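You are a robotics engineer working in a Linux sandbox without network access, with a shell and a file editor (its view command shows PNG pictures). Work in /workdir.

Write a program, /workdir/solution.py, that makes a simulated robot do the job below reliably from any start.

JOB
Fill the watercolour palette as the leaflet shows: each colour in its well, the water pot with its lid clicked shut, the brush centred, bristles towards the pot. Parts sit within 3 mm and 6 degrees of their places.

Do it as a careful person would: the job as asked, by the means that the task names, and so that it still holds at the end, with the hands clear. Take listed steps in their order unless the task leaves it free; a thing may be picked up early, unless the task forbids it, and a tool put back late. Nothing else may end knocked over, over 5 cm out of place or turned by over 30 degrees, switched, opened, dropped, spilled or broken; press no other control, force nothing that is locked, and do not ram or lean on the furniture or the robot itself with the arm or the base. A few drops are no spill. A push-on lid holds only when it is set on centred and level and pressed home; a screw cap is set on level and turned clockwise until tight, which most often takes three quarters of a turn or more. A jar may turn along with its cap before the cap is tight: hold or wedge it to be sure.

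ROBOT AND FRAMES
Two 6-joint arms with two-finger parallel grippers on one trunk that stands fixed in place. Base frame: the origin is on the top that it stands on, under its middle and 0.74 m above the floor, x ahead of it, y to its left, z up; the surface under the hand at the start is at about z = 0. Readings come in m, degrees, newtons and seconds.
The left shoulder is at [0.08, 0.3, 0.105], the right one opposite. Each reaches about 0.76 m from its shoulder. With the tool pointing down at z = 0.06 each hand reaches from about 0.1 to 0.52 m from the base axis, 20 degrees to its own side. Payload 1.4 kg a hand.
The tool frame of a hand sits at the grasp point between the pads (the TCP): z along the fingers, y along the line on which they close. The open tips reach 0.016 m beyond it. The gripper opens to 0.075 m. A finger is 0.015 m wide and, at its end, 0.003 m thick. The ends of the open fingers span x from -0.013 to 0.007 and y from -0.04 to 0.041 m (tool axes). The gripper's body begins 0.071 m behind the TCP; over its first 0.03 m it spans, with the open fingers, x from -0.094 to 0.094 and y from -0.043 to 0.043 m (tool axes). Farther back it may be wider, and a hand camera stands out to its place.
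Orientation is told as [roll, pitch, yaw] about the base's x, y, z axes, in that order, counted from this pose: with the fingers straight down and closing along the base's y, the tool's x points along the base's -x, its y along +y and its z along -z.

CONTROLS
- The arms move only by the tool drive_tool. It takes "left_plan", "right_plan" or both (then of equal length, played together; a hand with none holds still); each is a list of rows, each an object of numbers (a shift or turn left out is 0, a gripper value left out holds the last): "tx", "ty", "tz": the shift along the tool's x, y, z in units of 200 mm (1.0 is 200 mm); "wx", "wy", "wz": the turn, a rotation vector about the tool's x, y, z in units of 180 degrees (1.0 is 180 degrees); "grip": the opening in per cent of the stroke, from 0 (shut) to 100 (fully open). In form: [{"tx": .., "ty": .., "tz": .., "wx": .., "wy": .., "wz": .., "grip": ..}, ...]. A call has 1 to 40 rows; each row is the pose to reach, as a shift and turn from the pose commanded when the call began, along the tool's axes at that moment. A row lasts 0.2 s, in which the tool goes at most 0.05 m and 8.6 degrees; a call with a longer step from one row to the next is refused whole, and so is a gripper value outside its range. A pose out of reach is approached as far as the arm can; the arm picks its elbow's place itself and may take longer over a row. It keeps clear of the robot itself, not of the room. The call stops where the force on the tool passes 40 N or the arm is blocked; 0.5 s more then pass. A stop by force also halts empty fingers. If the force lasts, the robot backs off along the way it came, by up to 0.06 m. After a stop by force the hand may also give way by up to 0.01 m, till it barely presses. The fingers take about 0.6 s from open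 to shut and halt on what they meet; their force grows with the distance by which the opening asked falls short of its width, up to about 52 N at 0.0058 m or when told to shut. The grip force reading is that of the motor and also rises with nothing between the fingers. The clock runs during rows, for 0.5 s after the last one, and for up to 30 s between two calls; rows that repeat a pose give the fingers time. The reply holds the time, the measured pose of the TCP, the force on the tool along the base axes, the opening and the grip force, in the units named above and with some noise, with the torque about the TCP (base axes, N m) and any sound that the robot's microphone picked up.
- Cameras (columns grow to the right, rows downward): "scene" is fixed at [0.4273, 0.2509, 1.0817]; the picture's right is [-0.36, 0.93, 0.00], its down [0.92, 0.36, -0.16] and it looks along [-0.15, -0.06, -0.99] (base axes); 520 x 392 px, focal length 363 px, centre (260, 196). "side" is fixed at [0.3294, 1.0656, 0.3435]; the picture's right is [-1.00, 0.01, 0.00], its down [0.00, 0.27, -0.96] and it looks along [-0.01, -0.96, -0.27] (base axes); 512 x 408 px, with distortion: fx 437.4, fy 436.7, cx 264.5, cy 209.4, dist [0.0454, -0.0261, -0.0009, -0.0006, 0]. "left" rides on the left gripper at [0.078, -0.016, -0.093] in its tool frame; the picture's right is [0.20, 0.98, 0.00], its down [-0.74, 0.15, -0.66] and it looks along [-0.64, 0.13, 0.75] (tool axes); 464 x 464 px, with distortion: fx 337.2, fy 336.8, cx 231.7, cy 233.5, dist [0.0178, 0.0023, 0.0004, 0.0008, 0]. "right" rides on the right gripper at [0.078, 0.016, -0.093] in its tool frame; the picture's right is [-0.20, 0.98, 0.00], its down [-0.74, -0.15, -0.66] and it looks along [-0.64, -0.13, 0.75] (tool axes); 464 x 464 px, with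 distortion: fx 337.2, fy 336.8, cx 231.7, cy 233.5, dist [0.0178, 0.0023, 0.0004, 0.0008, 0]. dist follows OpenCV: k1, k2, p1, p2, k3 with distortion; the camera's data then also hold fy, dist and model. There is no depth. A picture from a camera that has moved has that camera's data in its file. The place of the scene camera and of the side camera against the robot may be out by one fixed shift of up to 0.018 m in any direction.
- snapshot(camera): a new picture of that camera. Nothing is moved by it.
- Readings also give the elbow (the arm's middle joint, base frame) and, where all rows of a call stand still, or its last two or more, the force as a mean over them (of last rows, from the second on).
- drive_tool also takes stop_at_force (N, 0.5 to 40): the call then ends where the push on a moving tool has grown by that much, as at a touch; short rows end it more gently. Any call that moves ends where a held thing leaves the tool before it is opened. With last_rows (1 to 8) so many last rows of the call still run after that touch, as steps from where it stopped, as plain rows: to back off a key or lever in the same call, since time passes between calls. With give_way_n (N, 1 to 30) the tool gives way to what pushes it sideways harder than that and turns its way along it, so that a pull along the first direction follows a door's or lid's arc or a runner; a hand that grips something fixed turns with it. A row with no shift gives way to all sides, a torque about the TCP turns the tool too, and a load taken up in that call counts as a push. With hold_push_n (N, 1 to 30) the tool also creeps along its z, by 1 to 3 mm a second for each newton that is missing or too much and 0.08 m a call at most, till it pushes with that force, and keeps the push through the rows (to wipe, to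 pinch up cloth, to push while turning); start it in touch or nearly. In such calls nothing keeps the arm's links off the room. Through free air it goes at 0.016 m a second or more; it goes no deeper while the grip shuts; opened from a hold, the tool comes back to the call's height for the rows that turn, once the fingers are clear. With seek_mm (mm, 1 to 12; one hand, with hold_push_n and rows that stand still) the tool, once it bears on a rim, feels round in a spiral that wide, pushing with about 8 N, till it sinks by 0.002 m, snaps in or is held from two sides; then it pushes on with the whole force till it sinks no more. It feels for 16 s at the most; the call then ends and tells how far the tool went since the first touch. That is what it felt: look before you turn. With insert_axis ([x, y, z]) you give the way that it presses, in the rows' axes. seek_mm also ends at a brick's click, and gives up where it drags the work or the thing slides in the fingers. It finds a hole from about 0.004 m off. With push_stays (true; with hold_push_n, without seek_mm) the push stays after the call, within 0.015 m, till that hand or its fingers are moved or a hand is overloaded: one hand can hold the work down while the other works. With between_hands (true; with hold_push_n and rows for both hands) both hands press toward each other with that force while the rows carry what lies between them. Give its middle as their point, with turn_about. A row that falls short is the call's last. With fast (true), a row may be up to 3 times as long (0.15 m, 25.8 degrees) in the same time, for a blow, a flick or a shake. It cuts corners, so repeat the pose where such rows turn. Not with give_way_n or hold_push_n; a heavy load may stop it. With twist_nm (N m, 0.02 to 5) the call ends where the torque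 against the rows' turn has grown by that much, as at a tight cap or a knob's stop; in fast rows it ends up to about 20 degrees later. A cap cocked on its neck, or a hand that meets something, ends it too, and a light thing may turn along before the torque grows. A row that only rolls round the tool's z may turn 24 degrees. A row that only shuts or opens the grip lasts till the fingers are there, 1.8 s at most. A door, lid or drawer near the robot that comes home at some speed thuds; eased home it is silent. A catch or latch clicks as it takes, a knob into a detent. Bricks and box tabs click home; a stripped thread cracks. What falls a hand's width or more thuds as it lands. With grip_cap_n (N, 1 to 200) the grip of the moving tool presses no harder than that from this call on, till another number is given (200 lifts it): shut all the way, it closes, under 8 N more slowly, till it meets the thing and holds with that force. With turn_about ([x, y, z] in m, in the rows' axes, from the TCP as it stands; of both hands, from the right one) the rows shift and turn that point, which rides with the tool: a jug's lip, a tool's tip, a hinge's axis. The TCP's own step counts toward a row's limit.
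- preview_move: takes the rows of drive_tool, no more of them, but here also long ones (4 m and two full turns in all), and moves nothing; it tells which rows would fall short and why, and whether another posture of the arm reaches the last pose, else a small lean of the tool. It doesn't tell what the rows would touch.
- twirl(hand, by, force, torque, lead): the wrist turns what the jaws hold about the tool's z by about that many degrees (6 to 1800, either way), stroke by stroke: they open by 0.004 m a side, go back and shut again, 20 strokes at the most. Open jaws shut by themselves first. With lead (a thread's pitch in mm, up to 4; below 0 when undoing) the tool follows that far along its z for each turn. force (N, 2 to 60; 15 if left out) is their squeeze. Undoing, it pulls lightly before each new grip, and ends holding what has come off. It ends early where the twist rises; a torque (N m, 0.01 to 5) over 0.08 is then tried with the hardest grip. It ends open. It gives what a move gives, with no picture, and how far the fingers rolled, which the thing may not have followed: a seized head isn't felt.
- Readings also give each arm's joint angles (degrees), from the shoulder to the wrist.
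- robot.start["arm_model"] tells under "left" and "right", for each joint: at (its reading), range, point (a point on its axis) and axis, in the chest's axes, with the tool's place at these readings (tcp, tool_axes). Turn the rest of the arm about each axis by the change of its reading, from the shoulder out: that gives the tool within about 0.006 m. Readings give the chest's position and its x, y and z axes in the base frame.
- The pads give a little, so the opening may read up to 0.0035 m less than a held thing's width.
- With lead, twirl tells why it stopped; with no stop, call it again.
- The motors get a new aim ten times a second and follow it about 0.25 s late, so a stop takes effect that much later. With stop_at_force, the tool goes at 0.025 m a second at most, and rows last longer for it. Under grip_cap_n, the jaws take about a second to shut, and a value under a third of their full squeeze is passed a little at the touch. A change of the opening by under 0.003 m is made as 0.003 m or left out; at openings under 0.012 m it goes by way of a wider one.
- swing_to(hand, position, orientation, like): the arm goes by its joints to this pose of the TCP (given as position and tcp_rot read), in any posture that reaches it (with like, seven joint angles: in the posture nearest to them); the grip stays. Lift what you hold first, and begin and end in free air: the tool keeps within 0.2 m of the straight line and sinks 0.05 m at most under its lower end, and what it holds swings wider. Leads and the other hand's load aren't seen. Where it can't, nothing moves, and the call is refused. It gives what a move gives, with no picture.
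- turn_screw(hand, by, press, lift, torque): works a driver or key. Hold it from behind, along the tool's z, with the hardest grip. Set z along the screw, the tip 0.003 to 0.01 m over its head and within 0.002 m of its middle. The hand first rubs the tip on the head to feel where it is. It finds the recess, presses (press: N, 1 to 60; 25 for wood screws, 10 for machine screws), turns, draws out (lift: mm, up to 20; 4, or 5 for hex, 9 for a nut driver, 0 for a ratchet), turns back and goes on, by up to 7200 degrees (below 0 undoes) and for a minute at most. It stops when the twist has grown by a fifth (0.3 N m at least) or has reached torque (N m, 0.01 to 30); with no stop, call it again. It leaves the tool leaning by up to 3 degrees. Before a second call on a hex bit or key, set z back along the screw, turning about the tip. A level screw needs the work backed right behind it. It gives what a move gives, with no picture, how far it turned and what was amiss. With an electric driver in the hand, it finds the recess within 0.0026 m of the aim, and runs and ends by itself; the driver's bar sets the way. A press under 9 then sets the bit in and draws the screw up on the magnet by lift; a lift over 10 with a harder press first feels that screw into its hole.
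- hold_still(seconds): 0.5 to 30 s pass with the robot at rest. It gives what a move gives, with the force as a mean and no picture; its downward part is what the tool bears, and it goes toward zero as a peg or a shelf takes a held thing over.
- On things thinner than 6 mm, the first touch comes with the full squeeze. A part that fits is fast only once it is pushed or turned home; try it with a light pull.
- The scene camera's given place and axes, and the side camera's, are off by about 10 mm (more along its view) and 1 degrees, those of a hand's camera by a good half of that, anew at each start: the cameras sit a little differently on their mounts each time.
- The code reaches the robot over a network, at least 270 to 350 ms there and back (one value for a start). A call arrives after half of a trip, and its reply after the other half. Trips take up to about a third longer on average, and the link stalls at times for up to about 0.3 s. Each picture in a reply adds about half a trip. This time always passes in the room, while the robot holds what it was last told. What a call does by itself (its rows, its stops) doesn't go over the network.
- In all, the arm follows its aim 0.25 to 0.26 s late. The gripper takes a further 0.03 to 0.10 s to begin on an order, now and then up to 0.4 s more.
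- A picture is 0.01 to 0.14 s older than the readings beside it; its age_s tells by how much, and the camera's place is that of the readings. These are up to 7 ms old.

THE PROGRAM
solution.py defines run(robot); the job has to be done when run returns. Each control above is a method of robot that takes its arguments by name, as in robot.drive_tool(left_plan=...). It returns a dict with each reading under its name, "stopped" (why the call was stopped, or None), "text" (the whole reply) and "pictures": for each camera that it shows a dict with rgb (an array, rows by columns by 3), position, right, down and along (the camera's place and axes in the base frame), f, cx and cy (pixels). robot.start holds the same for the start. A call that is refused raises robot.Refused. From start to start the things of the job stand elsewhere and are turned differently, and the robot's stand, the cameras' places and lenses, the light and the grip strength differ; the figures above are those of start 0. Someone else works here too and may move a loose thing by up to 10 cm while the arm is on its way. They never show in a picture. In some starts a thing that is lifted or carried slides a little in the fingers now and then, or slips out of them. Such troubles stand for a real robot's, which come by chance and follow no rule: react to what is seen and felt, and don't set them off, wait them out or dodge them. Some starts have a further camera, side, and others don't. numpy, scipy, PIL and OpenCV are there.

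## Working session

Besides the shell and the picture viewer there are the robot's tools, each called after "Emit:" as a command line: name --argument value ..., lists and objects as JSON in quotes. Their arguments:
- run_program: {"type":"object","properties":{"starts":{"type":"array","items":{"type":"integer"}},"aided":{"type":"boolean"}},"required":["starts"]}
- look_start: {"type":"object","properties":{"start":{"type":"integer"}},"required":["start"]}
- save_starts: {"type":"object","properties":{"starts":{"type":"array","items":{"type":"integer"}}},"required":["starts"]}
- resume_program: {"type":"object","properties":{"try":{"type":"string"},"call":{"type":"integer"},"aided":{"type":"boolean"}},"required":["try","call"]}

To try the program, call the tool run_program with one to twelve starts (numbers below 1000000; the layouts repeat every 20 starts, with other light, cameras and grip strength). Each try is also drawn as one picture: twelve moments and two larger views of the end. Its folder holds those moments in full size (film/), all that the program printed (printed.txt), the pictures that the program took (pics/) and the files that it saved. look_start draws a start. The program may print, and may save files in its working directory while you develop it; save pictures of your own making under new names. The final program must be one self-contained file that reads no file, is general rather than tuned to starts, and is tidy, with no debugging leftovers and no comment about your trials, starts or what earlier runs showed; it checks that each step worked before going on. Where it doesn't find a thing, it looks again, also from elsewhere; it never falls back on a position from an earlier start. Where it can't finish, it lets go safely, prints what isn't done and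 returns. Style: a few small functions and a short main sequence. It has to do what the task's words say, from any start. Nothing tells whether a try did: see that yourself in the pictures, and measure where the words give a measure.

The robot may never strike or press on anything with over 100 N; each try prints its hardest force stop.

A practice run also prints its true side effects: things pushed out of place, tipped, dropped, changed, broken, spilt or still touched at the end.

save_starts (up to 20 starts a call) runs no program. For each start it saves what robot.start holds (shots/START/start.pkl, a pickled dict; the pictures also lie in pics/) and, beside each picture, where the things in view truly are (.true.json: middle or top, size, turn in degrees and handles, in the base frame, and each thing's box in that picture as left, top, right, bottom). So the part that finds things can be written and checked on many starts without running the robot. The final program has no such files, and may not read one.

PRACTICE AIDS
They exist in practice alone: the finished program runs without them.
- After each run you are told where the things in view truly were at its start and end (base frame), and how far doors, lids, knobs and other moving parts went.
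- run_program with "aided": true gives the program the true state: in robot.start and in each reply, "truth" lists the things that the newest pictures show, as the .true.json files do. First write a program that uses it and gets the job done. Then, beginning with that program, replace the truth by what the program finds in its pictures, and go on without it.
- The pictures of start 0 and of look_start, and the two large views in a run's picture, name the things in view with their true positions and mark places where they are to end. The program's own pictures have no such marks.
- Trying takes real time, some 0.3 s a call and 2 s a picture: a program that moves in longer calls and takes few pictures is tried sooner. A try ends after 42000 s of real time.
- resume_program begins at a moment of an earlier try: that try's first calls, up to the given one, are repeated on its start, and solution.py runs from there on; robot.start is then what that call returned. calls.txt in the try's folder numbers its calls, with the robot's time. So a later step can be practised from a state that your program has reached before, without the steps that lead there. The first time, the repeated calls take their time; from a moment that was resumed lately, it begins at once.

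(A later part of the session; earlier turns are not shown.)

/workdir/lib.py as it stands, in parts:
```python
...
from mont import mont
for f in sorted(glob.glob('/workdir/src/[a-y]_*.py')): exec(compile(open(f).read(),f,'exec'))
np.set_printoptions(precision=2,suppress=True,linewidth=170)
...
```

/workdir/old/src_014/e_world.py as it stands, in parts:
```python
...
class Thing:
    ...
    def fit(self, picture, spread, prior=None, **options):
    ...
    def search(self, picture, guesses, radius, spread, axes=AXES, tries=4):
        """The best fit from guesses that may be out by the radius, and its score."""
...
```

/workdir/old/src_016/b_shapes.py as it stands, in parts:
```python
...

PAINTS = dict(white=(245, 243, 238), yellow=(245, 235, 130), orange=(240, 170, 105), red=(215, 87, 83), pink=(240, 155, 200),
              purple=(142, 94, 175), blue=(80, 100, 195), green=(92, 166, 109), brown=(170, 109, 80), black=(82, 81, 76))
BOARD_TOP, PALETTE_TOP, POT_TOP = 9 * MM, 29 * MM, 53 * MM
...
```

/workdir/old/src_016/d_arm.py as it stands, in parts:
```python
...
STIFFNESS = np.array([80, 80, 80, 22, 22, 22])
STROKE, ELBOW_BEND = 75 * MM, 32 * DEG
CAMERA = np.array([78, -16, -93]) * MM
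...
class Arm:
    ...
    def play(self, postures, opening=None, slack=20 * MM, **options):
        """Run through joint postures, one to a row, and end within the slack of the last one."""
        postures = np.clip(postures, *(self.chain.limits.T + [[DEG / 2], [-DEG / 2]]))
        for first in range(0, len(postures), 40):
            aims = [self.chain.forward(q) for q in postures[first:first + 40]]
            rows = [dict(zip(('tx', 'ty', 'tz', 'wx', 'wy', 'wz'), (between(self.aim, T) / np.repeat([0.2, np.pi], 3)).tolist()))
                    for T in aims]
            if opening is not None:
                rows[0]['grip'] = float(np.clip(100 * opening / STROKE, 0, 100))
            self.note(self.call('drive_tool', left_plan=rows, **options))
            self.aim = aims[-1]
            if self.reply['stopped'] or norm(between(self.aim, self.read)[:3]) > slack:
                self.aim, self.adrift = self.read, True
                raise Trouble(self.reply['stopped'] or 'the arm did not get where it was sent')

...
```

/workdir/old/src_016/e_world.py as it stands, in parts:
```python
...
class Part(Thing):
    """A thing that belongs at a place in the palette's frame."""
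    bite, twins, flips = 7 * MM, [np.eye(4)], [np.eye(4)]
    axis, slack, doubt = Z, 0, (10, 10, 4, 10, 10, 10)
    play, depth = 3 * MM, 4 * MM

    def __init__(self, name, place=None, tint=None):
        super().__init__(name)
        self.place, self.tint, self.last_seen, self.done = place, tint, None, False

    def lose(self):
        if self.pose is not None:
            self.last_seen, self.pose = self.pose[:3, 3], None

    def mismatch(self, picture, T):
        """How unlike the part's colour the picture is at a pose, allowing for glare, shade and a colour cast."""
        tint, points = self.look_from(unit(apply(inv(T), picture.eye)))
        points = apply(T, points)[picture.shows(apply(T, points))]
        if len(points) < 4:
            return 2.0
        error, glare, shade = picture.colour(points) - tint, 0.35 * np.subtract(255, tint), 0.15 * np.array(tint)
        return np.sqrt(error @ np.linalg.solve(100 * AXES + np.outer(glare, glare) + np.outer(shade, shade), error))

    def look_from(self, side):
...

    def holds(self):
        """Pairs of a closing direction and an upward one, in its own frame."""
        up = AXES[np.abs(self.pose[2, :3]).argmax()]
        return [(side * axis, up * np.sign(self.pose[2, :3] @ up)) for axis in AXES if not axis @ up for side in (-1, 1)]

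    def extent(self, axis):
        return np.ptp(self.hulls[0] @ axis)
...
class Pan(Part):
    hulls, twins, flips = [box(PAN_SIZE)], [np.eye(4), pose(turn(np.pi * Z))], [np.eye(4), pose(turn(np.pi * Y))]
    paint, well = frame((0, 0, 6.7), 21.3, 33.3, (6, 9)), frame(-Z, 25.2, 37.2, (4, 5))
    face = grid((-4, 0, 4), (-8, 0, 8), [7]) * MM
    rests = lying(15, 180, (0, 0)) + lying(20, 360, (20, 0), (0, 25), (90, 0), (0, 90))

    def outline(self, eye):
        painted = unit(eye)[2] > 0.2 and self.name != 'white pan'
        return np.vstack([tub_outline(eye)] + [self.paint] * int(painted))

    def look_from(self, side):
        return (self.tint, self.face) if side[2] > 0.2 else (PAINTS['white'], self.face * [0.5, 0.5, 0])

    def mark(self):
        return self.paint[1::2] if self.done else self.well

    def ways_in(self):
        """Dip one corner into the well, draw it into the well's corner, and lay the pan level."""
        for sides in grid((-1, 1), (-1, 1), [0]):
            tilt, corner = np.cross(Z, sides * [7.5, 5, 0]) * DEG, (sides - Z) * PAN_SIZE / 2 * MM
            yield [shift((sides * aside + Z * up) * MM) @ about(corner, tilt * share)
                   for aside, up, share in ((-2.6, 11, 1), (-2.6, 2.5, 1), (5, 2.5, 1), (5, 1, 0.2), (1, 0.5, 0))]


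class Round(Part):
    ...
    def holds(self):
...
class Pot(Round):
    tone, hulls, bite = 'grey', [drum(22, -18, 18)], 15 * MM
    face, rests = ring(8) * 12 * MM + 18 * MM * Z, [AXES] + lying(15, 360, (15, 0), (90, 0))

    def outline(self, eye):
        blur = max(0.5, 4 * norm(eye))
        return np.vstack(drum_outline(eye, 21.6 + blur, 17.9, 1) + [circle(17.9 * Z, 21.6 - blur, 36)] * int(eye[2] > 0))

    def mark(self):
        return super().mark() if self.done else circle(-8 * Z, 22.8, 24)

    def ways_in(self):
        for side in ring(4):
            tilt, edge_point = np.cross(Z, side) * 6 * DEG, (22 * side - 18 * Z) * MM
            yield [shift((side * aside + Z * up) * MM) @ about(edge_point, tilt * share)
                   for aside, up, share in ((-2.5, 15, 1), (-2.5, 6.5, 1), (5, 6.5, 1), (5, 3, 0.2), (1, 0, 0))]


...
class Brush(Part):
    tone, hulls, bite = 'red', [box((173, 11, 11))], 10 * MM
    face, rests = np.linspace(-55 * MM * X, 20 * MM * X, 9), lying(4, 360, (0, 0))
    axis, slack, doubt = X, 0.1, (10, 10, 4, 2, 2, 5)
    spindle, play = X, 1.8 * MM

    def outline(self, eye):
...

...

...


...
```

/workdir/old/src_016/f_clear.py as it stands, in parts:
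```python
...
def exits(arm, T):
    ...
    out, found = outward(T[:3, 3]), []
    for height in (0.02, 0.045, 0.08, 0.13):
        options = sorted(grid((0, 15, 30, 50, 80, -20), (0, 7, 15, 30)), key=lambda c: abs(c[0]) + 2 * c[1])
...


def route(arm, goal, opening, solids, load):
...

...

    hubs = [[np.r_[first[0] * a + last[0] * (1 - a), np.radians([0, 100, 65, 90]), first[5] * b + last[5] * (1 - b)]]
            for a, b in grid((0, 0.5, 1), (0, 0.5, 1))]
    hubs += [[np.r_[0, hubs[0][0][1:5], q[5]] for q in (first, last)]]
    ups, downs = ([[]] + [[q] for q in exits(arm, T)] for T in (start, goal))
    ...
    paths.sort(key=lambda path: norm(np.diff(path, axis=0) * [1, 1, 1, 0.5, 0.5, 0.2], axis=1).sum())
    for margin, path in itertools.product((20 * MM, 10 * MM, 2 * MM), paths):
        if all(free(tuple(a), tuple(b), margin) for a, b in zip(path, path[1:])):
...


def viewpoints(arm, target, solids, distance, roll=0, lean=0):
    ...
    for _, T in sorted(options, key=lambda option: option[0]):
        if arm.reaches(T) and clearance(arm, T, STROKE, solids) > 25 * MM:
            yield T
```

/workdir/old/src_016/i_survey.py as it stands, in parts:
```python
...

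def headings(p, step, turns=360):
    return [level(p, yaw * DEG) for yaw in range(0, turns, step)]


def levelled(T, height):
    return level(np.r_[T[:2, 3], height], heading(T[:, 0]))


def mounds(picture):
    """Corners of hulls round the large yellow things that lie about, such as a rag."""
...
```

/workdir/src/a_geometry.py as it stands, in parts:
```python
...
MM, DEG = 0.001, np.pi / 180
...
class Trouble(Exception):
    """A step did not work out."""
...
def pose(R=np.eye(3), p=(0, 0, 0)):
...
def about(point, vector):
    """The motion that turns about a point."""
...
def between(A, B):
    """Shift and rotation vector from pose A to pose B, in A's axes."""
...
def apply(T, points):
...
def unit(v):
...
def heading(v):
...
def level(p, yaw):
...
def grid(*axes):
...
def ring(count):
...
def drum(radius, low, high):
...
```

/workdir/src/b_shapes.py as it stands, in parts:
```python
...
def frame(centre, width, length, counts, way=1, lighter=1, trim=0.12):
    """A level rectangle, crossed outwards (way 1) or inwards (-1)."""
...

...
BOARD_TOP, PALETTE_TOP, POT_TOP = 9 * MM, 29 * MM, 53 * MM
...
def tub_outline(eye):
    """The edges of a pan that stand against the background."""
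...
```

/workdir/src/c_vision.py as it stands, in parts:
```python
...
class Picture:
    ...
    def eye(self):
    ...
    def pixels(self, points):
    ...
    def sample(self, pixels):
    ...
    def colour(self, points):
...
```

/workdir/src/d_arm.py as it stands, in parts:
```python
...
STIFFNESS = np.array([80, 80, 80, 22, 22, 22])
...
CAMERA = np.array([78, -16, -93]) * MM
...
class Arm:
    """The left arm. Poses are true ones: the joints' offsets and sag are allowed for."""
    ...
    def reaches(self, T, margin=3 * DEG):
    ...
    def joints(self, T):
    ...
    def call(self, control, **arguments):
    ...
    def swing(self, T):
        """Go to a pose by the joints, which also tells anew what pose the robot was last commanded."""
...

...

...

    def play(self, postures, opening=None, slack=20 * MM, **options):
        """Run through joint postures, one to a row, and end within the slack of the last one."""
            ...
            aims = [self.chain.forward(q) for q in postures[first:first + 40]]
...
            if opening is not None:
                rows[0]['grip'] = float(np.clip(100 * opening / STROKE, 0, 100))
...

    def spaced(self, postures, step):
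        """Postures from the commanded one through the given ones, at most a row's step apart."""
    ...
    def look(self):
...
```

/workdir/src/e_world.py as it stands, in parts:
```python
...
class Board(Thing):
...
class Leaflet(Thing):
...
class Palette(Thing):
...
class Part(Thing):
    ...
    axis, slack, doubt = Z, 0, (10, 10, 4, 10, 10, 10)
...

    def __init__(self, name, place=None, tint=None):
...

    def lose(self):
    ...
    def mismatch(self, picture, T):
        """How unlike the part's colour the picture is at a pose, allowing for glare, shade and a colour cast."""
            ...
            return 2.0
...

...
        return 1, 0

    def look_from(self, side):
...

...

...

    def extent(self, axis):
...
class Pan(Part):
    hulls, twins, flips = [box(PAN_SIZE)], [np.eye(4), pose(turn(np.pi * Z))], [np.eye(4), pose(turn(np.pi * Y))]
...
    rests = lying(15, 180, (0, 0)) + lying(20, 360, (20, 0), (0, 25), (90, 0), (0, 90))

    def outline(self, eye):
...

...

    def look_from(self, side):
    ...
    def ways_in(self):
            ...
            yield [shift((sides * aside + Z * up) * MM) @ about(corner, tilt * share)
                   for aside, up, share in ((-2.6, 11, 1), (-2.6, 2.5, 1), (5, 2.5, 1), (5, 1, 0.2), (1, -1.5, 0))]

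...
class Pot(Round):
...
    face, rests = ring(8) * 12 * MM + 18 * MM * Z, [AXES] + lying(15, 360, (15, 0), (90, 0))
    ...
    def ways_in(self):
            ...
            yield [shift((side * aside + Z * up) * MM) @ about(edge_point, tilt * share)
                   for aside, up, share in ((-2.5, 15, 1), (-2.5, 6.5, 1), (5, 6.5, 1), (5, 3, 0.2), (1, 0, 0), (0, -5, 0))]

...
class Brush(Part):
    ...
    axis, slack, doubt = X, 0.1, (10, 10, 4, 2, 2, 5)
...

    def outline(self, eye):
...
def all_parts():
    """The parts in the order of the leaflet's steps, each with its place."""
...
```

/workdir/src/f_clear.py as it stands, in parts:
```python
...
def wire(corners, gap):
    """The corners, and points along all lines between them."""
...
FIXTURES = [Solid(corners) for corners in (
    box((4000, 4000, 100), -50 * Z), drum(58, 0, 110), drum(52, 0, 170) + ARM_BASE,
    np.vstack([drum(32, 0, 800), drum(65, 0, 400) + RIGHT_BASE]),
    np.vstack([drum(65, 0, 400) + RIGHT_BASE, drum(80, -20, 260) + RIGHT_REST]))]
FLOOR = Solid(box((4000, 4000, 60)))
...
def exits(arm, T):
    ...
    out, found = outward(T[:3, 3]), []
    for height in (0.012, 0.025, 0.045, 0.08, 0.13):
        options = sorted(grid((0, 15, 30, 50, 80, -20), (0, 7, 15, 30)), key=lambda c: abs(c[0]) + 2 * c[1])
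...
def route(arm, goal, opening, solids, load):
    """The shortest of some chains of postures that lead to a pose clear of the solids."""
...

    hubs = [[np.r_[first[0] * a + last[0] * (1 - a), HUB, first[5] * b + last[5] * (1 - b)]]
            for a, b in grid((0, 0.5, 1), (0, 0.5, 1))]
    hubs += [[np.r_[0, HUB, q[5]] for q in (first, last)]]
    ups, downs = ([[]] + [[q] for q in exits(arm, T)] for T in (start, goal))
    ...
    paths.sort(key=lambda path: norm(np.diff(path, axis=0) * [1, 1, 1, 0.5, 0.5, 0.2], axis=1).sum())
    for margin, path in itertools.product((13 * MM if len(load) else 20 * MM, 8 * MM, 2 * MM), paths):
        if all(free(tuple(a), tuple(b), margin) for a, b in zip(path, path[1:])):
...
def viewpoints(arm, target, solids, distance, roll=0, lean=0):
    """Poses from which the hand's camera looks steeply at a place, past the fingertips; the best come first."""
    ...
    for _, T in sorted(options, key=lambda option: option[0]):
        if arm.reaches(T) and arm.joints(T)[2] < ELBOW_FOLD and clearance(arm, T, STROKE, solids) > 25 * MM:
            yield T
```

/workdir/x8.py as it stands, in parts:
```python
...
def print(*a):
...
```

```bash
cd /workdir && python3 - <<'E'
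import re
def sub(f,a,b,n=1):
    s=open('src/'+f).read(); assert s.count(a)>=1,(f,a); assert n==0 or s.count(a)==n,(f,a,s.count(a)); open('src/'+f,'w').write(s.replace(a,b))
# ---- shapes / world
sub('b_shapes.py','''PAINTS = dict(white=(245, 243, 238), yellow=(245, 235, 130), orange=(240, 170, 105), red=(215, 87, 83), pink=(240, 155, 200),
              purple=(142, 94, 175), blue=(80, 100, 195), green=(92, 166, 109), brown=(170, 109, 80), black=(82, 81, 76))''',
'''PAINTS = dict(white=(235, 235, 235), yellow=(235, 228, 126), orange=(239, 182, 122), red=(220, 83, 80), pink=(230, 154, 200),
              purple=(152, 102, 193), blue=(79, 102, 210), green=(95, 169, 117), brown=(172, 116, 79), black=(79, 78, 76))''')
sub('e_world.py','''    play, depth = 3 * MM, 4 * MM
''','''    play, depth, shade, handle = 3 * MM, 3.5 * MM, 0.18, np.zeros(3)
''')
sub('e_world.py','''        error, glare, shade = picture.colour(points) - tint, 0.35 * np.subtract(255, tint), 0.15 * np.array(tint)
        return np.sqrt(error @ np.linalg.solve(100 * AXES + np.outer(glare, glare) + np.outer(shade, shade), error))
''','''        gain, oddness = self.lighting(picture, T)
        error, glare, shade = gain * picture.colour(points) - tint, 0.3 * np.subtract(250, tint), self.shade * np.array(tint)
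        return oddness + np.sqrt(error @ np.linalg.solve(100 * AXES + np.outer(glare, glare) + np.outer(shade, shade), error))

    def lighting(self, picture, T):
        """A gain that makes up for the light on it, and how far what should be white about it is not."""
        return 1, 0
''')
sub('e_world.py','''    def holds(self):
        """Pairs of a closing direction and an upward one, in its own frame."""
        up = AXES[np.abs(self.pose[2, :3]).argmax()]
        return [(side * axis, up * np.sign(self.pose[2, :3] @ up)) for axis in AXES if not axis @ up for side in (-1, 1)]
''','''    def up(self):
        """Which of its sides lies uppermost, in its own frame."""
        return max(np.vstack([AXES, -AXES]), key=self.pose[2, :3].dot)

    def closings(self):
        """The directions in which the fingers can close on it, in its own frame."""
        return [axis for axis in np.vstack([AXES, -AXES]) if not axis @ self.up()]
''')
sub('e_world.py','''    paint, well = frame((0, 0, 6.7), 21.3, 33.3, (6, 9)), frame(-Z, 25.2, 37.2, (4, 5))
    face = grid((-4, 0, 4), (-8, 0, 8), [7]) * MM
''','''    paint, groove = frame((0, 0, 6.7), 21.3, 33.3, (6, 9)), frame((0, 0, 6.9), 21.9, 33.9, (4, 6))
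    rim, well = frame((0, 0, 7), 22.6, 34.6, (5, 7)), frame(-Z, 25.2, 37.2, (4, 5))
    face, shade = grid((-4, 0, 4), (-8, 0, 8), [7]) * MM, 0.1
''')
sub('e_world.py','''        painted = unit(eye)[2] > 0.2 and self.name != 'white pan'
        return np.vstack([tub_outline(eye)] + [self.paint] * int(painted))
''','''        inner = [self.paint] if self.name != 'white pan' else [self.groove] * int(norm(eye) < 0.16)
        return np.vstack([tub_outline(eye)] + inner * int(unit(eye)[2] > 0.2))

    def lighting(self, picture, T):
        across = self.rim[:, None, :3] + np.linspace(-0.7, 0.7, 5)[:, None] * MM * self.rim[:, None, 6:9]
        colours, blur = picture.sample(picture.pixels(apply(T, across))), 0.2 * norm(T[:3, 3] - picture.eye)
        white = np.percentile(colours[np.arange(len(colours)), colours.min(2).argmax(1)], 60, axis=0).clip(1)
        return (235 / white.mean() / (1 + blur)) ** 0.6, 20 * max(0.8 - blur - white.min() / white.max(), 0)
''')
sub('e_world.py','(5, 1, 0.2), (1, 0.5, 0))]','(5, 1, 0.2), (1, -1.5, 0))]')
sub('e_world.py','(5, 3, 0.2), (1, 0, 0))]','(5, 3, 0.2), (1, 0, 0), (0, -5, 0))]')
sub('e_world.py','''    def holds(self):
        if abs(self.pose[2, 2]) < 0.7:
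            up = unit(self.pose[2, :3] * [1, 1, 0])
            return [(side * np.cross(Z, up), up) for side in (-1, 1)]
        return [(across, Z * np.sign(self.pose[2, 2])) for across in ring(16)]
''','''    def up(self):
        return unit(self.pose[2, :3] * ([0, 0, 1] if abs(self.pose[2, 2]) > 0.7 else [1, 1, 0]))

    def closings(self):
        return ring(16) if self.up()[2] else [side * np.cross(Z, self.up()) for side in (-1, 1)]
''')
sub('e_world.py',"tone, hulls, bite = 'grey', [drum(22, -18, 18)], 15 * MM","tone, hulls, bite, depth = 'grey', [drum(22, -18, 18)], 15 * MM, 5 * MM")
sub('e_world.py','''    spindle, play = X, 1.8 * MM
''','''    spindle, play, handle = X, 1.8 * MM, -7 * MM * X
''')
sub('e_world.py','''    def holds(self):
        return [(side * Y, Z) for side in (-1, 1)]
''','''    def closings(self):
        return [Y, -Y]
''')
# ---- arm
sub('d_arm.py','''            rows = [dict(zip(('tx', 'ty', 'tz', 'wx', 'wy', 'wz'), (between(self.aim, T) / np.repeat([0.2, np.pi], 3)).tolist()))
                    for T in aims]
''','''            rows = self.rows(aims)
''')
sub('d_arm.py','''    def play(self, postures''','''    def rows(self, aims):
        steps = [between(self.aim, T) / np.repeat([0.2, np.pi], 3) for T in aims]
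        return [dict(zip(('tx', 'ty', 'tz', 'wx', 'wy', 'wz'), step.tolist())) for step in steps]

    def allows(self, poses):
        """Whether the robot, which keeps clear of its own body, would let the tool get to the poses."""
        postures = [self.joints(T) for T in poses]
        hub = np.r_[postures[0][0], HUB, postures[0][5]]
        way = [*np.linspace(self.angles, hub, 7), *np.linspace(hub, postures[0], 7), *postures]
        return 'fall short' not in self.call('preview_move', left_plan=self.rows(map(self.chain.forward, way)))['text']

    def play(self, postures''')
sub('d_arm.py','STROKE, ELBOW_BEND = 75 * MM, 32 * DEG','HUB = np.radians([0, 100, 65, 90])\nSTROKE, ELBOW_BEND, ELBOW_FOLD = 75 * MM, 32 * DEG, 125 * DEG')
# ---- clear
sub('f_clear.py','np.radians([0, 100, 65, 90]), first','HUB, first')
sub('f_clear.py','hubs += [[np.r_[0, hubs[0][0][1:5], q[5]]','hubs += [[np.r_[0, HUB, q[5]]')
sub('f_clear.py','(0.02, 0.045, 0.08, 0.13)','(0.012, 0.025, 0.045, 0.08, 0.13)')
sub('f_clear.py','((20 * MM, 10 * MM, 2 * MM), paths)','((13 * MM if len(load) else 20 * MM, 8 * MM, 2 * MM), paths)')
sub('f_clear.py','if arm.reaches(T) and clearance','if arm.reaches(T) and arm.joints(T)[2] < ELBOW_FOLD and clearance')
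E
cat > src/h_bench.py <<'E'


# ---------------------------------------------------------------- the arm among the things

TILTS = np.vstack([12 * ring(8), 24 * ring(8)])
STEEP = np.sin(24 * DEG)


def headings(p, step, turns=360):
    return [level(p, yaw * DEG) for yaw in range(0, turns, step)]


def levelled(T, height):
    return level(np.r_[T[:2, 3], height], heading(T[:, 0]))


def steep(part, eye):
    """Whether a part is seen steeply enough, as against its top and the table, for its edges to be trusted."""
    return min(unit(eye - part.pose[:3, 3])[2], unit(apply(inv(part.pose), eye)) @ part.up()) > STEEP


class Bench:
    """The arm, where the things are believed to be, and what the hand holds."""

    def __init__(self, robot):
        self.robot, self.arm, self.parts = robot, Arm(robot), all_parts()
        self.palette, self.board, self.leaflet = Palette(self.parts), Board('board'), Leaflet('leaflet')
        self.clutter, self.held, self.grasp, self.correction = [], None, None, np.eye(4)
        self.grasps_tried, self.ways_tried, self.tries, self.misses, self.unsure = [], [], 0, 0, False

    def solids(self, *apart):
        things = [self.palette, self.board, self.leaflet] + self.parts
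        return FIXTURES + self.clutter + [solid for thing in things if thing not in apart for solid in thing.solids()]

    def set_palette(self, T):
        self.palette.pose, self.unsure = T, False
        for part in self.parts:
            if part.done:
                part.pose = T @ part.place

    def travel(self, goal, opening=None):
        """Go to a pose in free air, round everything that is known; slowly and low with a load."""
        load = apply(self.grasp, wire(self.held.hulls[0], 12 * MM)) if self.held else np.zeros((0, 3))
        path = route(self.arm, goal, max(self.arm.opening, opening or 0), self.solids(self.held) + [FLOOR], load)
        postures = self.arm.spaced(path, 0.014 if self.held else 0.03) + path[-1:]
        self.arm.play(postures, opening, slack=25 * MM if self.arm.adrift else 10 * MM)
        if self.arm.adrift:
            self.arm.swing(goal)

    def view(self, target, distance, roll=0, lean=0, opening=STROKE):
        """Take a picture of a place from above."""
        for T in itertools.islice(viewpoints(self.arm, target, self.solids() + [FLOOR], distance, roll, lean), 0, 25, 5):
            try:
                self.travel(T, opening)
                return self.arm.look()
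            except Trouble:
                continue
        raise Trouble('there is no place to look from')

    def spot(self, thing, picture, spread, turns=(), axes=AXES, firmness=1):
        """A thing's pose in a picture and its score: near where it was, unless it fits much better shifted or turned."""
        picture.blockers = self.solids(thing, self.board)[len(FIXTURES):]
        near = picture.fit(thing, thing.pose, spread, axes)
        if near[1] > 0.7:
            return near
        spindle = thing.pose[:3, :3] @ thing.spindle
        turns = [vector - spindle * (spindle @ vector) for vector in np.reshape(turns, (-1, 3)) @ axes.T * DEG]
        guesses = [thing.pose] + [about(thing.pose[:3, 3], vector) @ thing.pose for vector in turns]
        far, score = picture.search(thing, guesses, 0.015, spread, axes)
        jump = norm(between(thing.pose, far) / np.repeat([MM, DEG], 3))
        return (far, score) if score > near[1] + 0.04 + 0.006 * firmness * jump else near

    def check_palette(self, picture):
        T, score = self.spot(self.palette, picture, (4, 4, 2, 0.5, 0.5, 1))
        self.unsure = score < 0.42
        if self.unsure:
            raise Trouble('the palette is not where it was')
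        self.set_palette(T)

    def sees(self, part, picture, spread=(3, 3, 2, 4, 4, 4)):
        """Whether a part lies about where it is thought to; it is then known more exactly."""
        T, score = self.spot(part, picture, spread, TILTS)
        print('   mismatch', round(part.mismatch(picture, T), 1))
        if score < 0.43 or part.mismatch(picture, T) > 7:
            return False
        part.pose = levelled(T, T[2, 3]) if T[2, 2] > np.cos(4.5 * DEG) else T
        return True

    def check_loose(self, part, picture):
        if steep(part, picture.eye) and not self.sees(part, picture):
            part.lose()
            raise Trouble(f'the {part.name} is not where it was')

    def release(self):
        part, self.held = self.held, None
        part.pose = self.arm.tool @ self.grasp
        return part

    def feel_grip(self):
        """Whether a part is between the fingers; one that no longer is counts as lost."""
        if self.held and abs(self.arm.opening + MM - self.held.extent(self.grasp[1, :3])) > 4 * MM:
            self.release().lose()
        return self.held is not None

    def check_held(self, part, picture):
        """Find how the part sits between the fingers."""
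        if not self.feel_grip():
            raise Trouble(f'the {part.name} is not between the fingers')
        tool = self.arm.tool
        part.pose = tool @ self.grasp
        T, score = self.spot(part, picture, (1.5, 0.4, 1.5, 1, 3, 1), np.outer(range(-35, 36, 10), Y), tool[:3, :3], 2)
        if score > 0.4:
            part.pose, self.grasp = T, inv(tool) @ T
E
python3 - <<'E'
def sub(f,a,b,n=1):
    s=open('/workdir/src/'+f).read(); assert s.count(a)==n,(f,a,s.count(a)); open('/workdir/src/'+f,'w').write(s.replace(a,b))
sub('i_survey.py','''def headings(p, step, turns=360):
    return [level(p, yaw * DEG) for yaw in range(0, turns, step)]


def levelled(T, height):
    return level(np.r_[T[:2, 3], height], heading(T[:, 0]))


''','')
E
```

```text
(no output)
```

```bash
cd /workdir && ls && wc -l src/* && cat build.sh dev.py x8.py
```

```text
an1.py
an2.py
an3.py
an4.py
an5.py
an6.py
build.sh
cam.py
dev.py
edgefit.py
g.py
kin.py
lib.py
mont.py
old
pics
plot.py
runs
s.py
shots
solution.py
src
start0
t1.py
t10.py
t11.py
t12.py
t13.py
t14.py
t15.py
t16.py
t17.py
t18.py
t19.py
t2.py
t20.py
t21.py
t22.py
t3.py
t30.py
t31.py
t32.py
t33.py
t34.py
t35.py
t36.py
t37.py
t38.py
t39.py
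t4.py
t40.py
t41.py
t42.py
t43.py
t44.py
t5.py
t6.py
t7.py
t8.py
t9.py
tmp
truthlib.py
v.py
w.py
x1.py
x10.py
x2.py
x3.py
x4.py
x5.py
x6.py
x7.py
x8.py
x9.py
x_common.py
xs.py
  114 src/a_geometry.py
   86 src/b_shapes.py
  126 src/c_vision.py
  195 src/d_arm.py
  205 src/e_world.py
   90 src/f_clear.py
   29 src/g_calibrate.py
  113 src/h_bench.py
  181 src/i_survey.py
  105 src/j_plan.py
  193 src/k_handle.py
 1437 total
#!/bin/bash
cd /workdir; cat src/[a-y]_*.py "$@" > solution.py; python3 -c "import ast;ast.parse(open('/workdir/solution.py').read())"


# ================= development only
import pickle, time
LOG=[]; TRUTH={}
def mmdeg(v): return (v*np.repeat([1000,57.296],3)).round(1)
np.set_printoptions(precision=1,suppress=True,linewidth=170)
_look=Arm.look
def look(arm):
    p=_look(arm)
    p.entry=dict(tag=sys._getframe(1).f_code.co_name,q=arm.angles,jpg=cv2.imencode('.png',p.raw)[1],pose=p.pose,focal=p.focal,centre=p.centre,distortion=p.distortion,opening=arm.opening,tool=arm.tool,fits=[],t=arm.reply['t'],truth=dict(TRUTH))
    LOG.append(p.entry); return p
Arm.look=look
import sys
_init=Picture.__init__
def init(self,data): _init(self,data); self.raw=data['rgb']
Picture.__init__=init
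_spot=Bench.spot
def spot(bench,thing,picture,*a,**k):
    before=thing.pose; T,sc=_spot(bench,thing,picture,*a,**k)
    if hasattr(picture,'entry'):
        rows,at,n=picture.trace(thing.outline,T); picture.entry['fits'].append(dict(name=thing.name,T=T,score=sc,px=at[picture.shows(apply(T,rows[:,:3]))],before=before))
    if VERBOSE: print(f'   #{len(LOG)-1} {sys._getframe(1).f_code.co_name} {thing.name} {sc:.2f}',mmdeg(between(before,T)) if before is not None else '', 'in palette' if hasattr(thing,"place") and norm(between(bench.palette.pose@thing.place,T)[:3])<0.03 else '',(between(bench.palette.pose@thing.place,T)[:3]*1000) if hasattr(thing,"place") and norm(between(bench.palette.pose@thing.place,T)[:3])<0.03 else '')
    return T,sc
Bench.spot=spot
VERBOSE=True
class Spy:
    def __init__(s,robot): s._r=robot; s.start=robot.start; s.Refused=robot.Refused; s.note(robot.start)
    def note(s,r):
        for t in r.get('truth') or []: TRUTH[t['name']]=t
    def __getattr__(s,name):
        f=getattr(s._r,name)
        def g(**k):
            r=f(**k); s.note(r)
            if r.get('stopped'): print('   STOPPED',name,r['stopped'])
            if r.get('heard'): print('   SOUND',r['heard'],r['t'])
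            if 'out of reach' in r['text']: print('   SHORT',[l for l in r['text'].split('\n') if 'out of reach' in l][0][:200])
            return r
        return g
def true_name(n): return {'water pot':'steel water pot','lid':'teal pot lid','brush':'wash brush'}.get(n,n.replace(' pan',' watercolour pan'))
def true_error(part):
    p,t=TRUTH['beech palette'],TRUTH[true_name(part.name)]
    P=level(np.r_[p['centre'][:2],0.029],p['yaw']*DEG)@part.place
    return (apply(inv(P),np.array(t['centre']))*1000).round(1),t['tilt'],(t['yaw']-p['yaw']+90)%180-90
MOVES=[]
_play=Arm.play
def play(arm,postures,*a,**k):
    q0=arm.angles; a0=arm.chain.inverse(arm.aim); tag=sys._getframe(1).f_code.co_name
    try: return _play(arm,postures,*a,**k)
    finally: MOVES.append(dict(tag=tag,q0=q0,a0=a0,postures=np.array(postures),q1=arm.angles,f=arm.reply['left_ft_force'],look=len(LOG),t=arm.reply['t'],opening=arm.opening))
Arm.play=play
def dump(): pickle.dump(dict(looks=LOG,moves=MOVES),open('log.pkl','wb'))
import builtins, traceback
LINES=[]
def print(*a):
    s=' '.join(str(x) for x in a); LINES.append(s)
_run,_fit_in=run,fit_in
BENCH=[]
def fit_in(bench, part):
    BENCH[:]=[bench]
    _fit_in(bench, part)
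    try: e=true_error(part)
    except KeyError: e=''
    print('==', part.name, part.done, 't', bench.arm.reply['t'], 'cpu', round(time.process_time()), e)
def run(robot):
    try: _run(Spy(robot))
    except Exception: print(traceback.format_exc())
    finally:
        dump(); open('log.txt','w').write('\n'.join(LINES)+'\n')
        builtins.print('\n'.join([l for l in LINES if not l.startswith(('   ','==','take','way in','home?','press','calib','palette','board','leaflet','offsets','stock'))][-6:])[:700])
```

```bash
cd /workdir && cat src/a_geometry.py src/b_shapes.py src/c_vision.py
```

```text
import functools
import itertools

import cv2
import numpy as np
from numpy.lib.stride_tricks import sliding_window_view
from numpy.linalg import inv, norm
from scipy.optimize import least_squares, linear_sum_assignment
from scipy.spatial import ConvexHull
from scipy.spatial.transform import Rotation

MM, DEG = 0.001, np.pi / 180
X, Y, Z = AXES = np.eye(3)
DOWN = np.diag([-1.0, 1.0, -1.0])


class Trouble(Exception):
    """A step did not work out."""


# ---------------------------------------------------------------- geometry

def turn(vector):
    return cv2.Rodrigues(np.array(vector, float))[0]


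def turn_vector(R):
    return Rotation.from_matrix(R).as_rotvec()


def pose(R=np.eye(3), p=(0, 0, 0)):
    T = np.eye(4)
    T[:3, :3], T[:3, 3] = R, p
    return T


def shift(p):
    return pose(p=p)


def nudge(step):
    """The pose of a shift and a rotation vector."""
    return pose(turn(step[3:]), step[:3])


def about(point, vector):
    """The motion that turns about a point."""
    R = turn(vector)
    return pose(R, point - R @ point)


def between(A, B):
    """Shift and rotation vector from pose A to pose B, in A's axes."""
    D = inv(A) @ B
    return np.r_[D[:3, 3], turn_vector(D[:3, :3])]


def apply(T, points):
    return points @ T[:3, :3].T + T[:3, 3]


def unit(v):
    return v / (norm(v, axis=-1, keepdims=True) + 1e-12)


def angle(a, b, axis):
    """The angle from a to b about the axis."""
    return np.arctan2(np.cross(a, b) @ axis, a @ b - (a @ axis) * (b @ axis))


def heading(v):
    return np.arctan2(v[1], v[0])


def level(p, yaw):
    return pose(turn(yaw * Z), p)


def grid(*axes):
    return np.array(list(itertools.product(*axes)), float)


def box(size, centre=(0, 0, 0)):
    return (grid(*[(-0.5, 0.5)] * 3) * size + centre) * MM


def ring(count):
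    a = np.arange(count) * 2 * np.pi / count
    return np.c_[np.cos(a), np.sin(a), 0 * a]


def drum(radius, low, high):
    return np.vstack([ring(16) * radius + z * Z for z in (low, high)]) * MM


class Solid:
    """The convex hull of some points."""

    def __init__(self, points):
        self.planes = np.unique(ConvexHull(points).equations.round(6), axis=0)
        self.centre = points.mean(0)
        self.radius = norm(points - self.centre, axis=1).max()

    def distance(self, points):
        return (points @ self.planes[:, :3].T + self.planes[:, 3]).max(-1)

    def hides(self, points, eye, margin):
        """Which of the points lie behind the solid, grown by the margin."""
        rays = points - eye
        rate = rays @ self.planes[:, :3].T
        reach = (margin - self.planes[:, :3] @ eye - self.planes[:, 3]) / np.where(rate == 0, 1e-12, rate)
        enter = np.where(rate < 0, reach, 0).max(1)
        leave = np.where(rate >= 0, reach, np.inf).min(1)
        return enter < np.minimum(leave, 1 - 4 * MM / norm(rays, axis=1))


# ---------------------------------------------------------------- shapes (sizes in mm)
# An outline has a row for each sample of an edge: its place, its direction, the way across
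# it, and 1 where the picture gets lighter that way or 0 where it may change either way.

def edge(a, b, across, count, lighter=1, trim=0.12):
    a, b = np.array(a) * MM, np.array(b) * MM
    along = np.linspace(trim, 1 - trim, count)[:, None]
    return np.c_[a + along * (b - a), np.tile(np.r_[unit(b - a), across, lighter], (count, 1))]


def frame(centre, width, length, counts, way=1, lighter=1, trim=0.12):
    """A level rectangle, crossed outwards (way 1) or inwards (-1)."""
    c, u, v = np.array(centre), X * width / 2, Y * length / 2
    return np.vstack([part for s in (-1, 1) for part in (
        edge(c + s * v - u, c + s * v + u, s * way * Y, counts[0], lighter, trim),
        edge(c + s * u - v, c + s * u + v, s * way * X, counts[1], lighter, trim))])


def circle(centre, radius, count, way=1, lighter=1):
    out = ring(count)
    return np.c_[(centre + radius * out) * MM, np.cross(Z, out), way * out, np.full(count, lighter)]


def limb(a, b, radii, eye, count, lighter=1):
    """The two sides of a cone from a to b as seen from the eye, crossed inwards."""
    a, b = np.array(a, float), np.array(b, float)
    side = unit(np.cross(b - a, eye / MM - a))
    return [edge(a + s * radii[0] * side, b + s * radii[1] * side, -s * side, count, lighter) for s in (-1, 1)]


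def band(x, radius, eye, across, lighter):
    """The visible part of a ring round the x axis."""
    facing = unit(eye * [0, 1, 1])
    out = np.array([turn(a * X) @ facing for a in np.linspace(-0.8, 0.8, 5)])
    return np.c_[(x * X + radius * out) * MM, np.cross(X, out), np.tile(np.r_[across, lighter], (5, 1))]


PAINTS = dict(white=(235, 235, 235), yellow=(235, 228, 126), orange=(239, 182, 122), red=(220, 83, 80), pink=(230, 154, 200),
              purple=(152, 102, 193), blue=(79, 102, 210), green=(95, 169, 117), brown=(172, 116, 79), black=(79, 78, 76))
BOARD_TOP, PALETTE_TOP, POT_TOP = 9 * MM, 29 * MM, 53 * MM
WELLS = [np.array([-96.5 + 36 * column, y, 0]) for y in (45, -11) for column in range(5)]
POT_WELL = np.array([92.2, 20, 0])
PAN_SIZE = np.array([24, 36, 14])


def tub_outline(eye):
    """The edges of a pan that stand against the background."""
    eye, half, parts = eye / MM, PAN_SIZE / 2 - [0.1, 0.1, 0.3], []
    for i, j, k in ((0, 1, 2), (0, 2, 1), (1, 2, 0)):
        for si, sj in itertools.product((-1, 1), repeat=2):
            if (si * eye[i] > half[i]) != (sj * eye[j] > half[j]):
                corner, along = half * (si * AXES[i] + sj * AXES[j]), half * AXES[k]
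                side = unit(np.cross(along, eye - corner))
                parts.append(edge(corner - along, corner + along, -side * np.sign(side @ corner), (7, 10, 4)[k]))
    return np.vstack(parts)


def drum_outline(eye, radius, half, lighter):
    """The end that faces the eye, the visible arc of the other end, and the sides."""
    up = 1 if eye[2] > 0 else -1
    far = circle(-up * half * Z, radius, 36, -1, 0)
    far = far[np.sum((eye - far[:, :3]) * far[:, 6:9], 1) < -0.2 * norm(eye)]
    return [circle(up * half * Z, radius, 36, -1, lighter), far] + limb(-half * Z, half * Z, (radius,) * 2, eye, 3, 0)


def finger_outline(opening):
    parts = []
    for side in (-1, 1):
        inner, outer, heel, root, knee, hip = (FINGER + Y * opening / MM / 2) * [1, side, 1]
        parts += [edge(heel, root, -side * Y, 14), edge(inner, heel, -side * Y, 4, trim=0.2),
                  edge(outer, knee, side * Y, 8), edge(knee, hip, side * Y, 8), edge(inner, outer, Z, 2, trim=0.4)]
    return np.vstack(parts)


FINGER = np.array([[5.6, 0.9, 16.7], [7.1, 3.2, 15.7], [-7, 0.3, 14.2], [-52.2, 3.1, -36.5], [6.9, 8.3, -11.8], [7, 21.6, -43.7]])
FINGER_PIECES = (
    [(x, y, z) for z, xs, ys in ((16, (7, -6), (0, 3)), (-12, (7, -31), (0, 8.5))) for x in xs for y in ys],
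    [(x, y, z) for z, xs, ys in ((-12, (7, -31), (0, 8.5)), (-68, (9, -88), (0, 32))) for x in xs for y in ys])


def hand_hulls(opening):
    """Corners of the fingers and of the gripper's rail, in the tool's frame."""
    return [(np.array(piece) * MM + Y * opening / 2) * [1, side, 1] for piece in FINGER_PIECES for side in (-1, 1)] + [
        box((108, 100 + opening / MM / 2, 26), (-42, 0, -78))]


# ---------------------------------------------------------------- fitting outlines to pictures

TONES = dict(grey=lambda rgb: rgb.mean(-1), white=lambda rgb: rgb.min(-1), red=lambda rgb: rgb[..., 0] - rgb[..., 1])


class Picture:
    """A picture, the pose of its camera and the solids that block its view."""

    def __init__(self, data):
        self.rgb = cv2.GaussianBlur(data['rgb'].astype(np.float32), (0, 0), 0.7)
        self.focal = np.array([data['f'], data.get('fy', data['f'])])
        self.centre = np.array([data['cx'], data['cy']])
        self.distortion = data.get('dist', np.zeros(5))
        axes = Rotation.from_matrix(np.array([data['right'], data['down'], data['along']]).T)
        self.pose = pose(axes.as_matrix(), data['position'])
        self.hand, self.blockers = [], []

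    @property
    def eye(self):
        return self.pose[:3, 3]

    def pixels(self, points):
        local = (points - self.eye) @ self.pose[:3, :3]
        x, y = np.moveaxis(local[..., :2] / np.maximum(local[..., 2:], 0.01), -1, 0)
        k1, k2, p1, p2, k3 = self.distortion
        r = np.minimum(x * x + y * y, 2)
        gain = 1 + r * (k1 + r * (k2 + r * k3))
        return self.centre + self.focal * np.stack([x * gain + 2 * p1 * x * y + p2 * (r + 2 * x * x),
                                                    y * gain + 2 * p2 * x * y + p1 * (r + 2 * y * y)], -1)

    def sample(self, pixels):
        flat = pixels.reshape(len(pixels), -1, 2).astype(np.float32)
        values = cv2.remap(self.rgb, flat, None, cv2.INTER_CUBIC, borderMode=cv2.BORDER_REPLICATE)
        return values.reshape(pixels.shape[:-1] + (3,))

    def colour(self, points):
        return np.median(self.sample(self.pixels(points)), 0)

    def shows(self, points):
        pixels = self.pixels(points)
        seen = ((pixels > 3) & (pixels < np.array(self.rgb.shape[1::-1]) - 4)).all(1)
        for solid in self.hand + self.blockers:
            seen &= ~solid.hides(points, self.eye, MM)
        return seen

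    def trace(self, outline, T):
        """An outline's rows at a pose, their pixels, and the normals to the edges there."""
        rows = outline(apply(inv(T), self.eye))
        at, ahead, aside = self.pixels(apply(T, rows[:, :3] + 1e-4 * np.array([0 * rows[:, :3], rows[:, 3:6], rows[:, 6:9]])))
        normals = unit(ahead - at)[:, ::-1] * [1, -1]
        return rows, at, normals * np.where(np.sum(normals * (aside - at), 1) < 0, -1, 1)[:, None]

    def edges_near(self, at, normals, lighter, tone, reach):
        """How far along each normal the best edge lies, and its contrast."""
        steps = np.arange(-reach - 1, reach + 1.1, 0.5)
        spread = np.linspace(-1.5, 1.5, 4)[:, None, None] * normals[:, ::-1] * [1, -1]
        lines = at[:, None, None] + steps[:, None, None] * normals[:, None, None] + spread.swapaxes(0, 1)[:, None]
        profile = self.sample(lines).mean(2)
        toned = TONES[tone](profile)
        slope = np.where(lighter[:, None] > 0, toned[:, 2:] - toned[:, :-2],
                         norm(profile[:, 2:] - profile[:, :-2], axis=2) / 1.7)
        before, here, after, steps = slope[:, :-2], slope[:, 1:-1], slope[:, 2:], steps[2:-2]
        peaks = np.where((here >= before) & (here >= after), np.maximum(here, 0), 0)
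        best = np.arange(len(at)), np.argmax(np.sqrt(peaks) * np.exp(-(steps / reach) ** 2), 1)
        fine = 0.25 * (before - after)[best] / np.minimum((before - 2 * here + after)[best], -1e-6)
        return steps[best[1]] + np.clip(fine, -0.5, 0.5), peaks[best]

    def fit(self, thing, prior, spread, axes=AXES, reaches=(6, 4, 3, 2, 2)):
        """The pose near the prior that lays a thing's outline on the picture's edges, and how well it does.

        The spread tells how far the prior may be out along and about the axes, in mm and degrees.
        """
        scaled = np.kron(np.eye(2), prior[:3, :3].T @ axes) / (np.array(spread) * np.repeat([MM, DEG], 3))
        T, stiffness = prior, scaled @ scaled.T + np.diag(np.r_[0, 0, 0, 1e8 * thing.spindle])
        for reach in reaches:
            rows, at, normals = self.trace(thing.outline, T)
            seen = self.shows(apply(T, rows[:, :3]))
            if seen.sum() < 12:
                return T, 0.0
            rows, at, normals = rows[seen], at[seen], normals[seen]
            offsets, contrast = self.edges_near(at, normals, rows[:, 9], thing.tone, reach)
            trust = contrast / (contrast + 3) * (contrast > 1.5)
            moves = np.array([np.tile(a, (len(rows), 1)) for a in (X, Y, Z)] + [np.cross(a, rows[:, :3]) for a in (X, Y, Z)])
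            slopes = np.sum((self.pixels(apply(T, rows[:, :3] + 1e-5 * moves)) - at) * normals, 2).T / 1e-5
            step, off_prior = np.zeros(6), between(prior, T)
            for _ in range(4):
                weighted = slopes.T * trust / (1 + ((slopes @ step - offsets) / (0.25 * reach)) ** 2) / 0.6 ** 2
                step = np.linalg.solve(weighted @ slopes + stiffness, weighted @ offsets - stiffness @ off_prior)
            T = T @ nudge(step)
        return T, np.mean(trust * np.exp(-((slopes @ step - offsets) / 0.8) ** 2))

    @functools.lru_cache(maxsize=4)
    def edge_maps(self, tone):
        """At half the size: how clearly the picture changes, and how clearly it gets lighter, in each of 16 ways."""
        small = cv2.resize(cv2.GaussianBlur(self.rgb, (0, 0), 1.1), None, fx=0.5, fy=0.5)
        ways = ring(16)[:, :2].astype(np.float32)
        slope = np.stack(np.gradient(TONES[tone](small))[::-1], -1)
        rising = np.maximum(slope @ ways.T / (norm(slope, axis=-1, keepdims=True) + 2), 0) ** 4
        slope = np.stack(np.gradient(small, axis=(1, 0)), -1)
        either = (norm(slope @ ways.T, axis=2) / (norm(slope, axis=(2, 3))[..., None] + 4)) ** 4
        return np.moveaxis(np.dstack([either, rising]), -1, 0).copy()

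    def slide(self, thing, guesses, radius):
        """Slide each guessed pose of a thing over the picture by up to a radius; gives (score, pose), best first."""
        span = int(radius * self.focal[0] / norm(guesses[0][:3, 3] - self.eye) / 2) + 1
        maps = np.pad(self.edge_maps(thing.tone), ((0, 0), (span, span), (span, span)))
        windows, found = sliding_window_view(maps, (2 * span + 1,) * 2, (1, 2)), []
        for T in guesses:
            rows, at, normals = self.trace(thing.outline, T)
            seen = self.shows(apply(T, rows[:, :3]))
            if seen.sum() < 12:
                continue
            column, line = ((at[seen] + 0.5) / 2).astype(int).T
            way = np.round(heading(normals[seen].T) * 8 / np.pi).astype(int) % 16 + 16 * rows[seen, 9].astype(int)
            scores = windows[way, line, column].sum(0) / (seen.sum() + 8)
            dv, du = np.array(np.unravel_index(scores.argmax(), scores.shape)) - span
            depth = (T[:3, 3] - self.eye) @ self.pose[:3, 2]
            found.append((scores.max(), shift(self.pose[:3, :2] @ ([du, dv] / self.focal) * 2 * depth) @ T))
        return sorted(found, key=lambda item: -item[0])

    def search(self, thing, guesses, radius, spread, axes=AXES, tries=4):
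        """The best fit from guesses that may be out by the radius, and its score."""
        fits = [self.fit(thing, T, spread, axes, (5, 4, 3, 2, 2)) for _, T in self.slide(thing, guesses, radius)[:tries]]
        return max(fits, key=lambda fit: fit[1], default=(guesses[0], 0.0))
```

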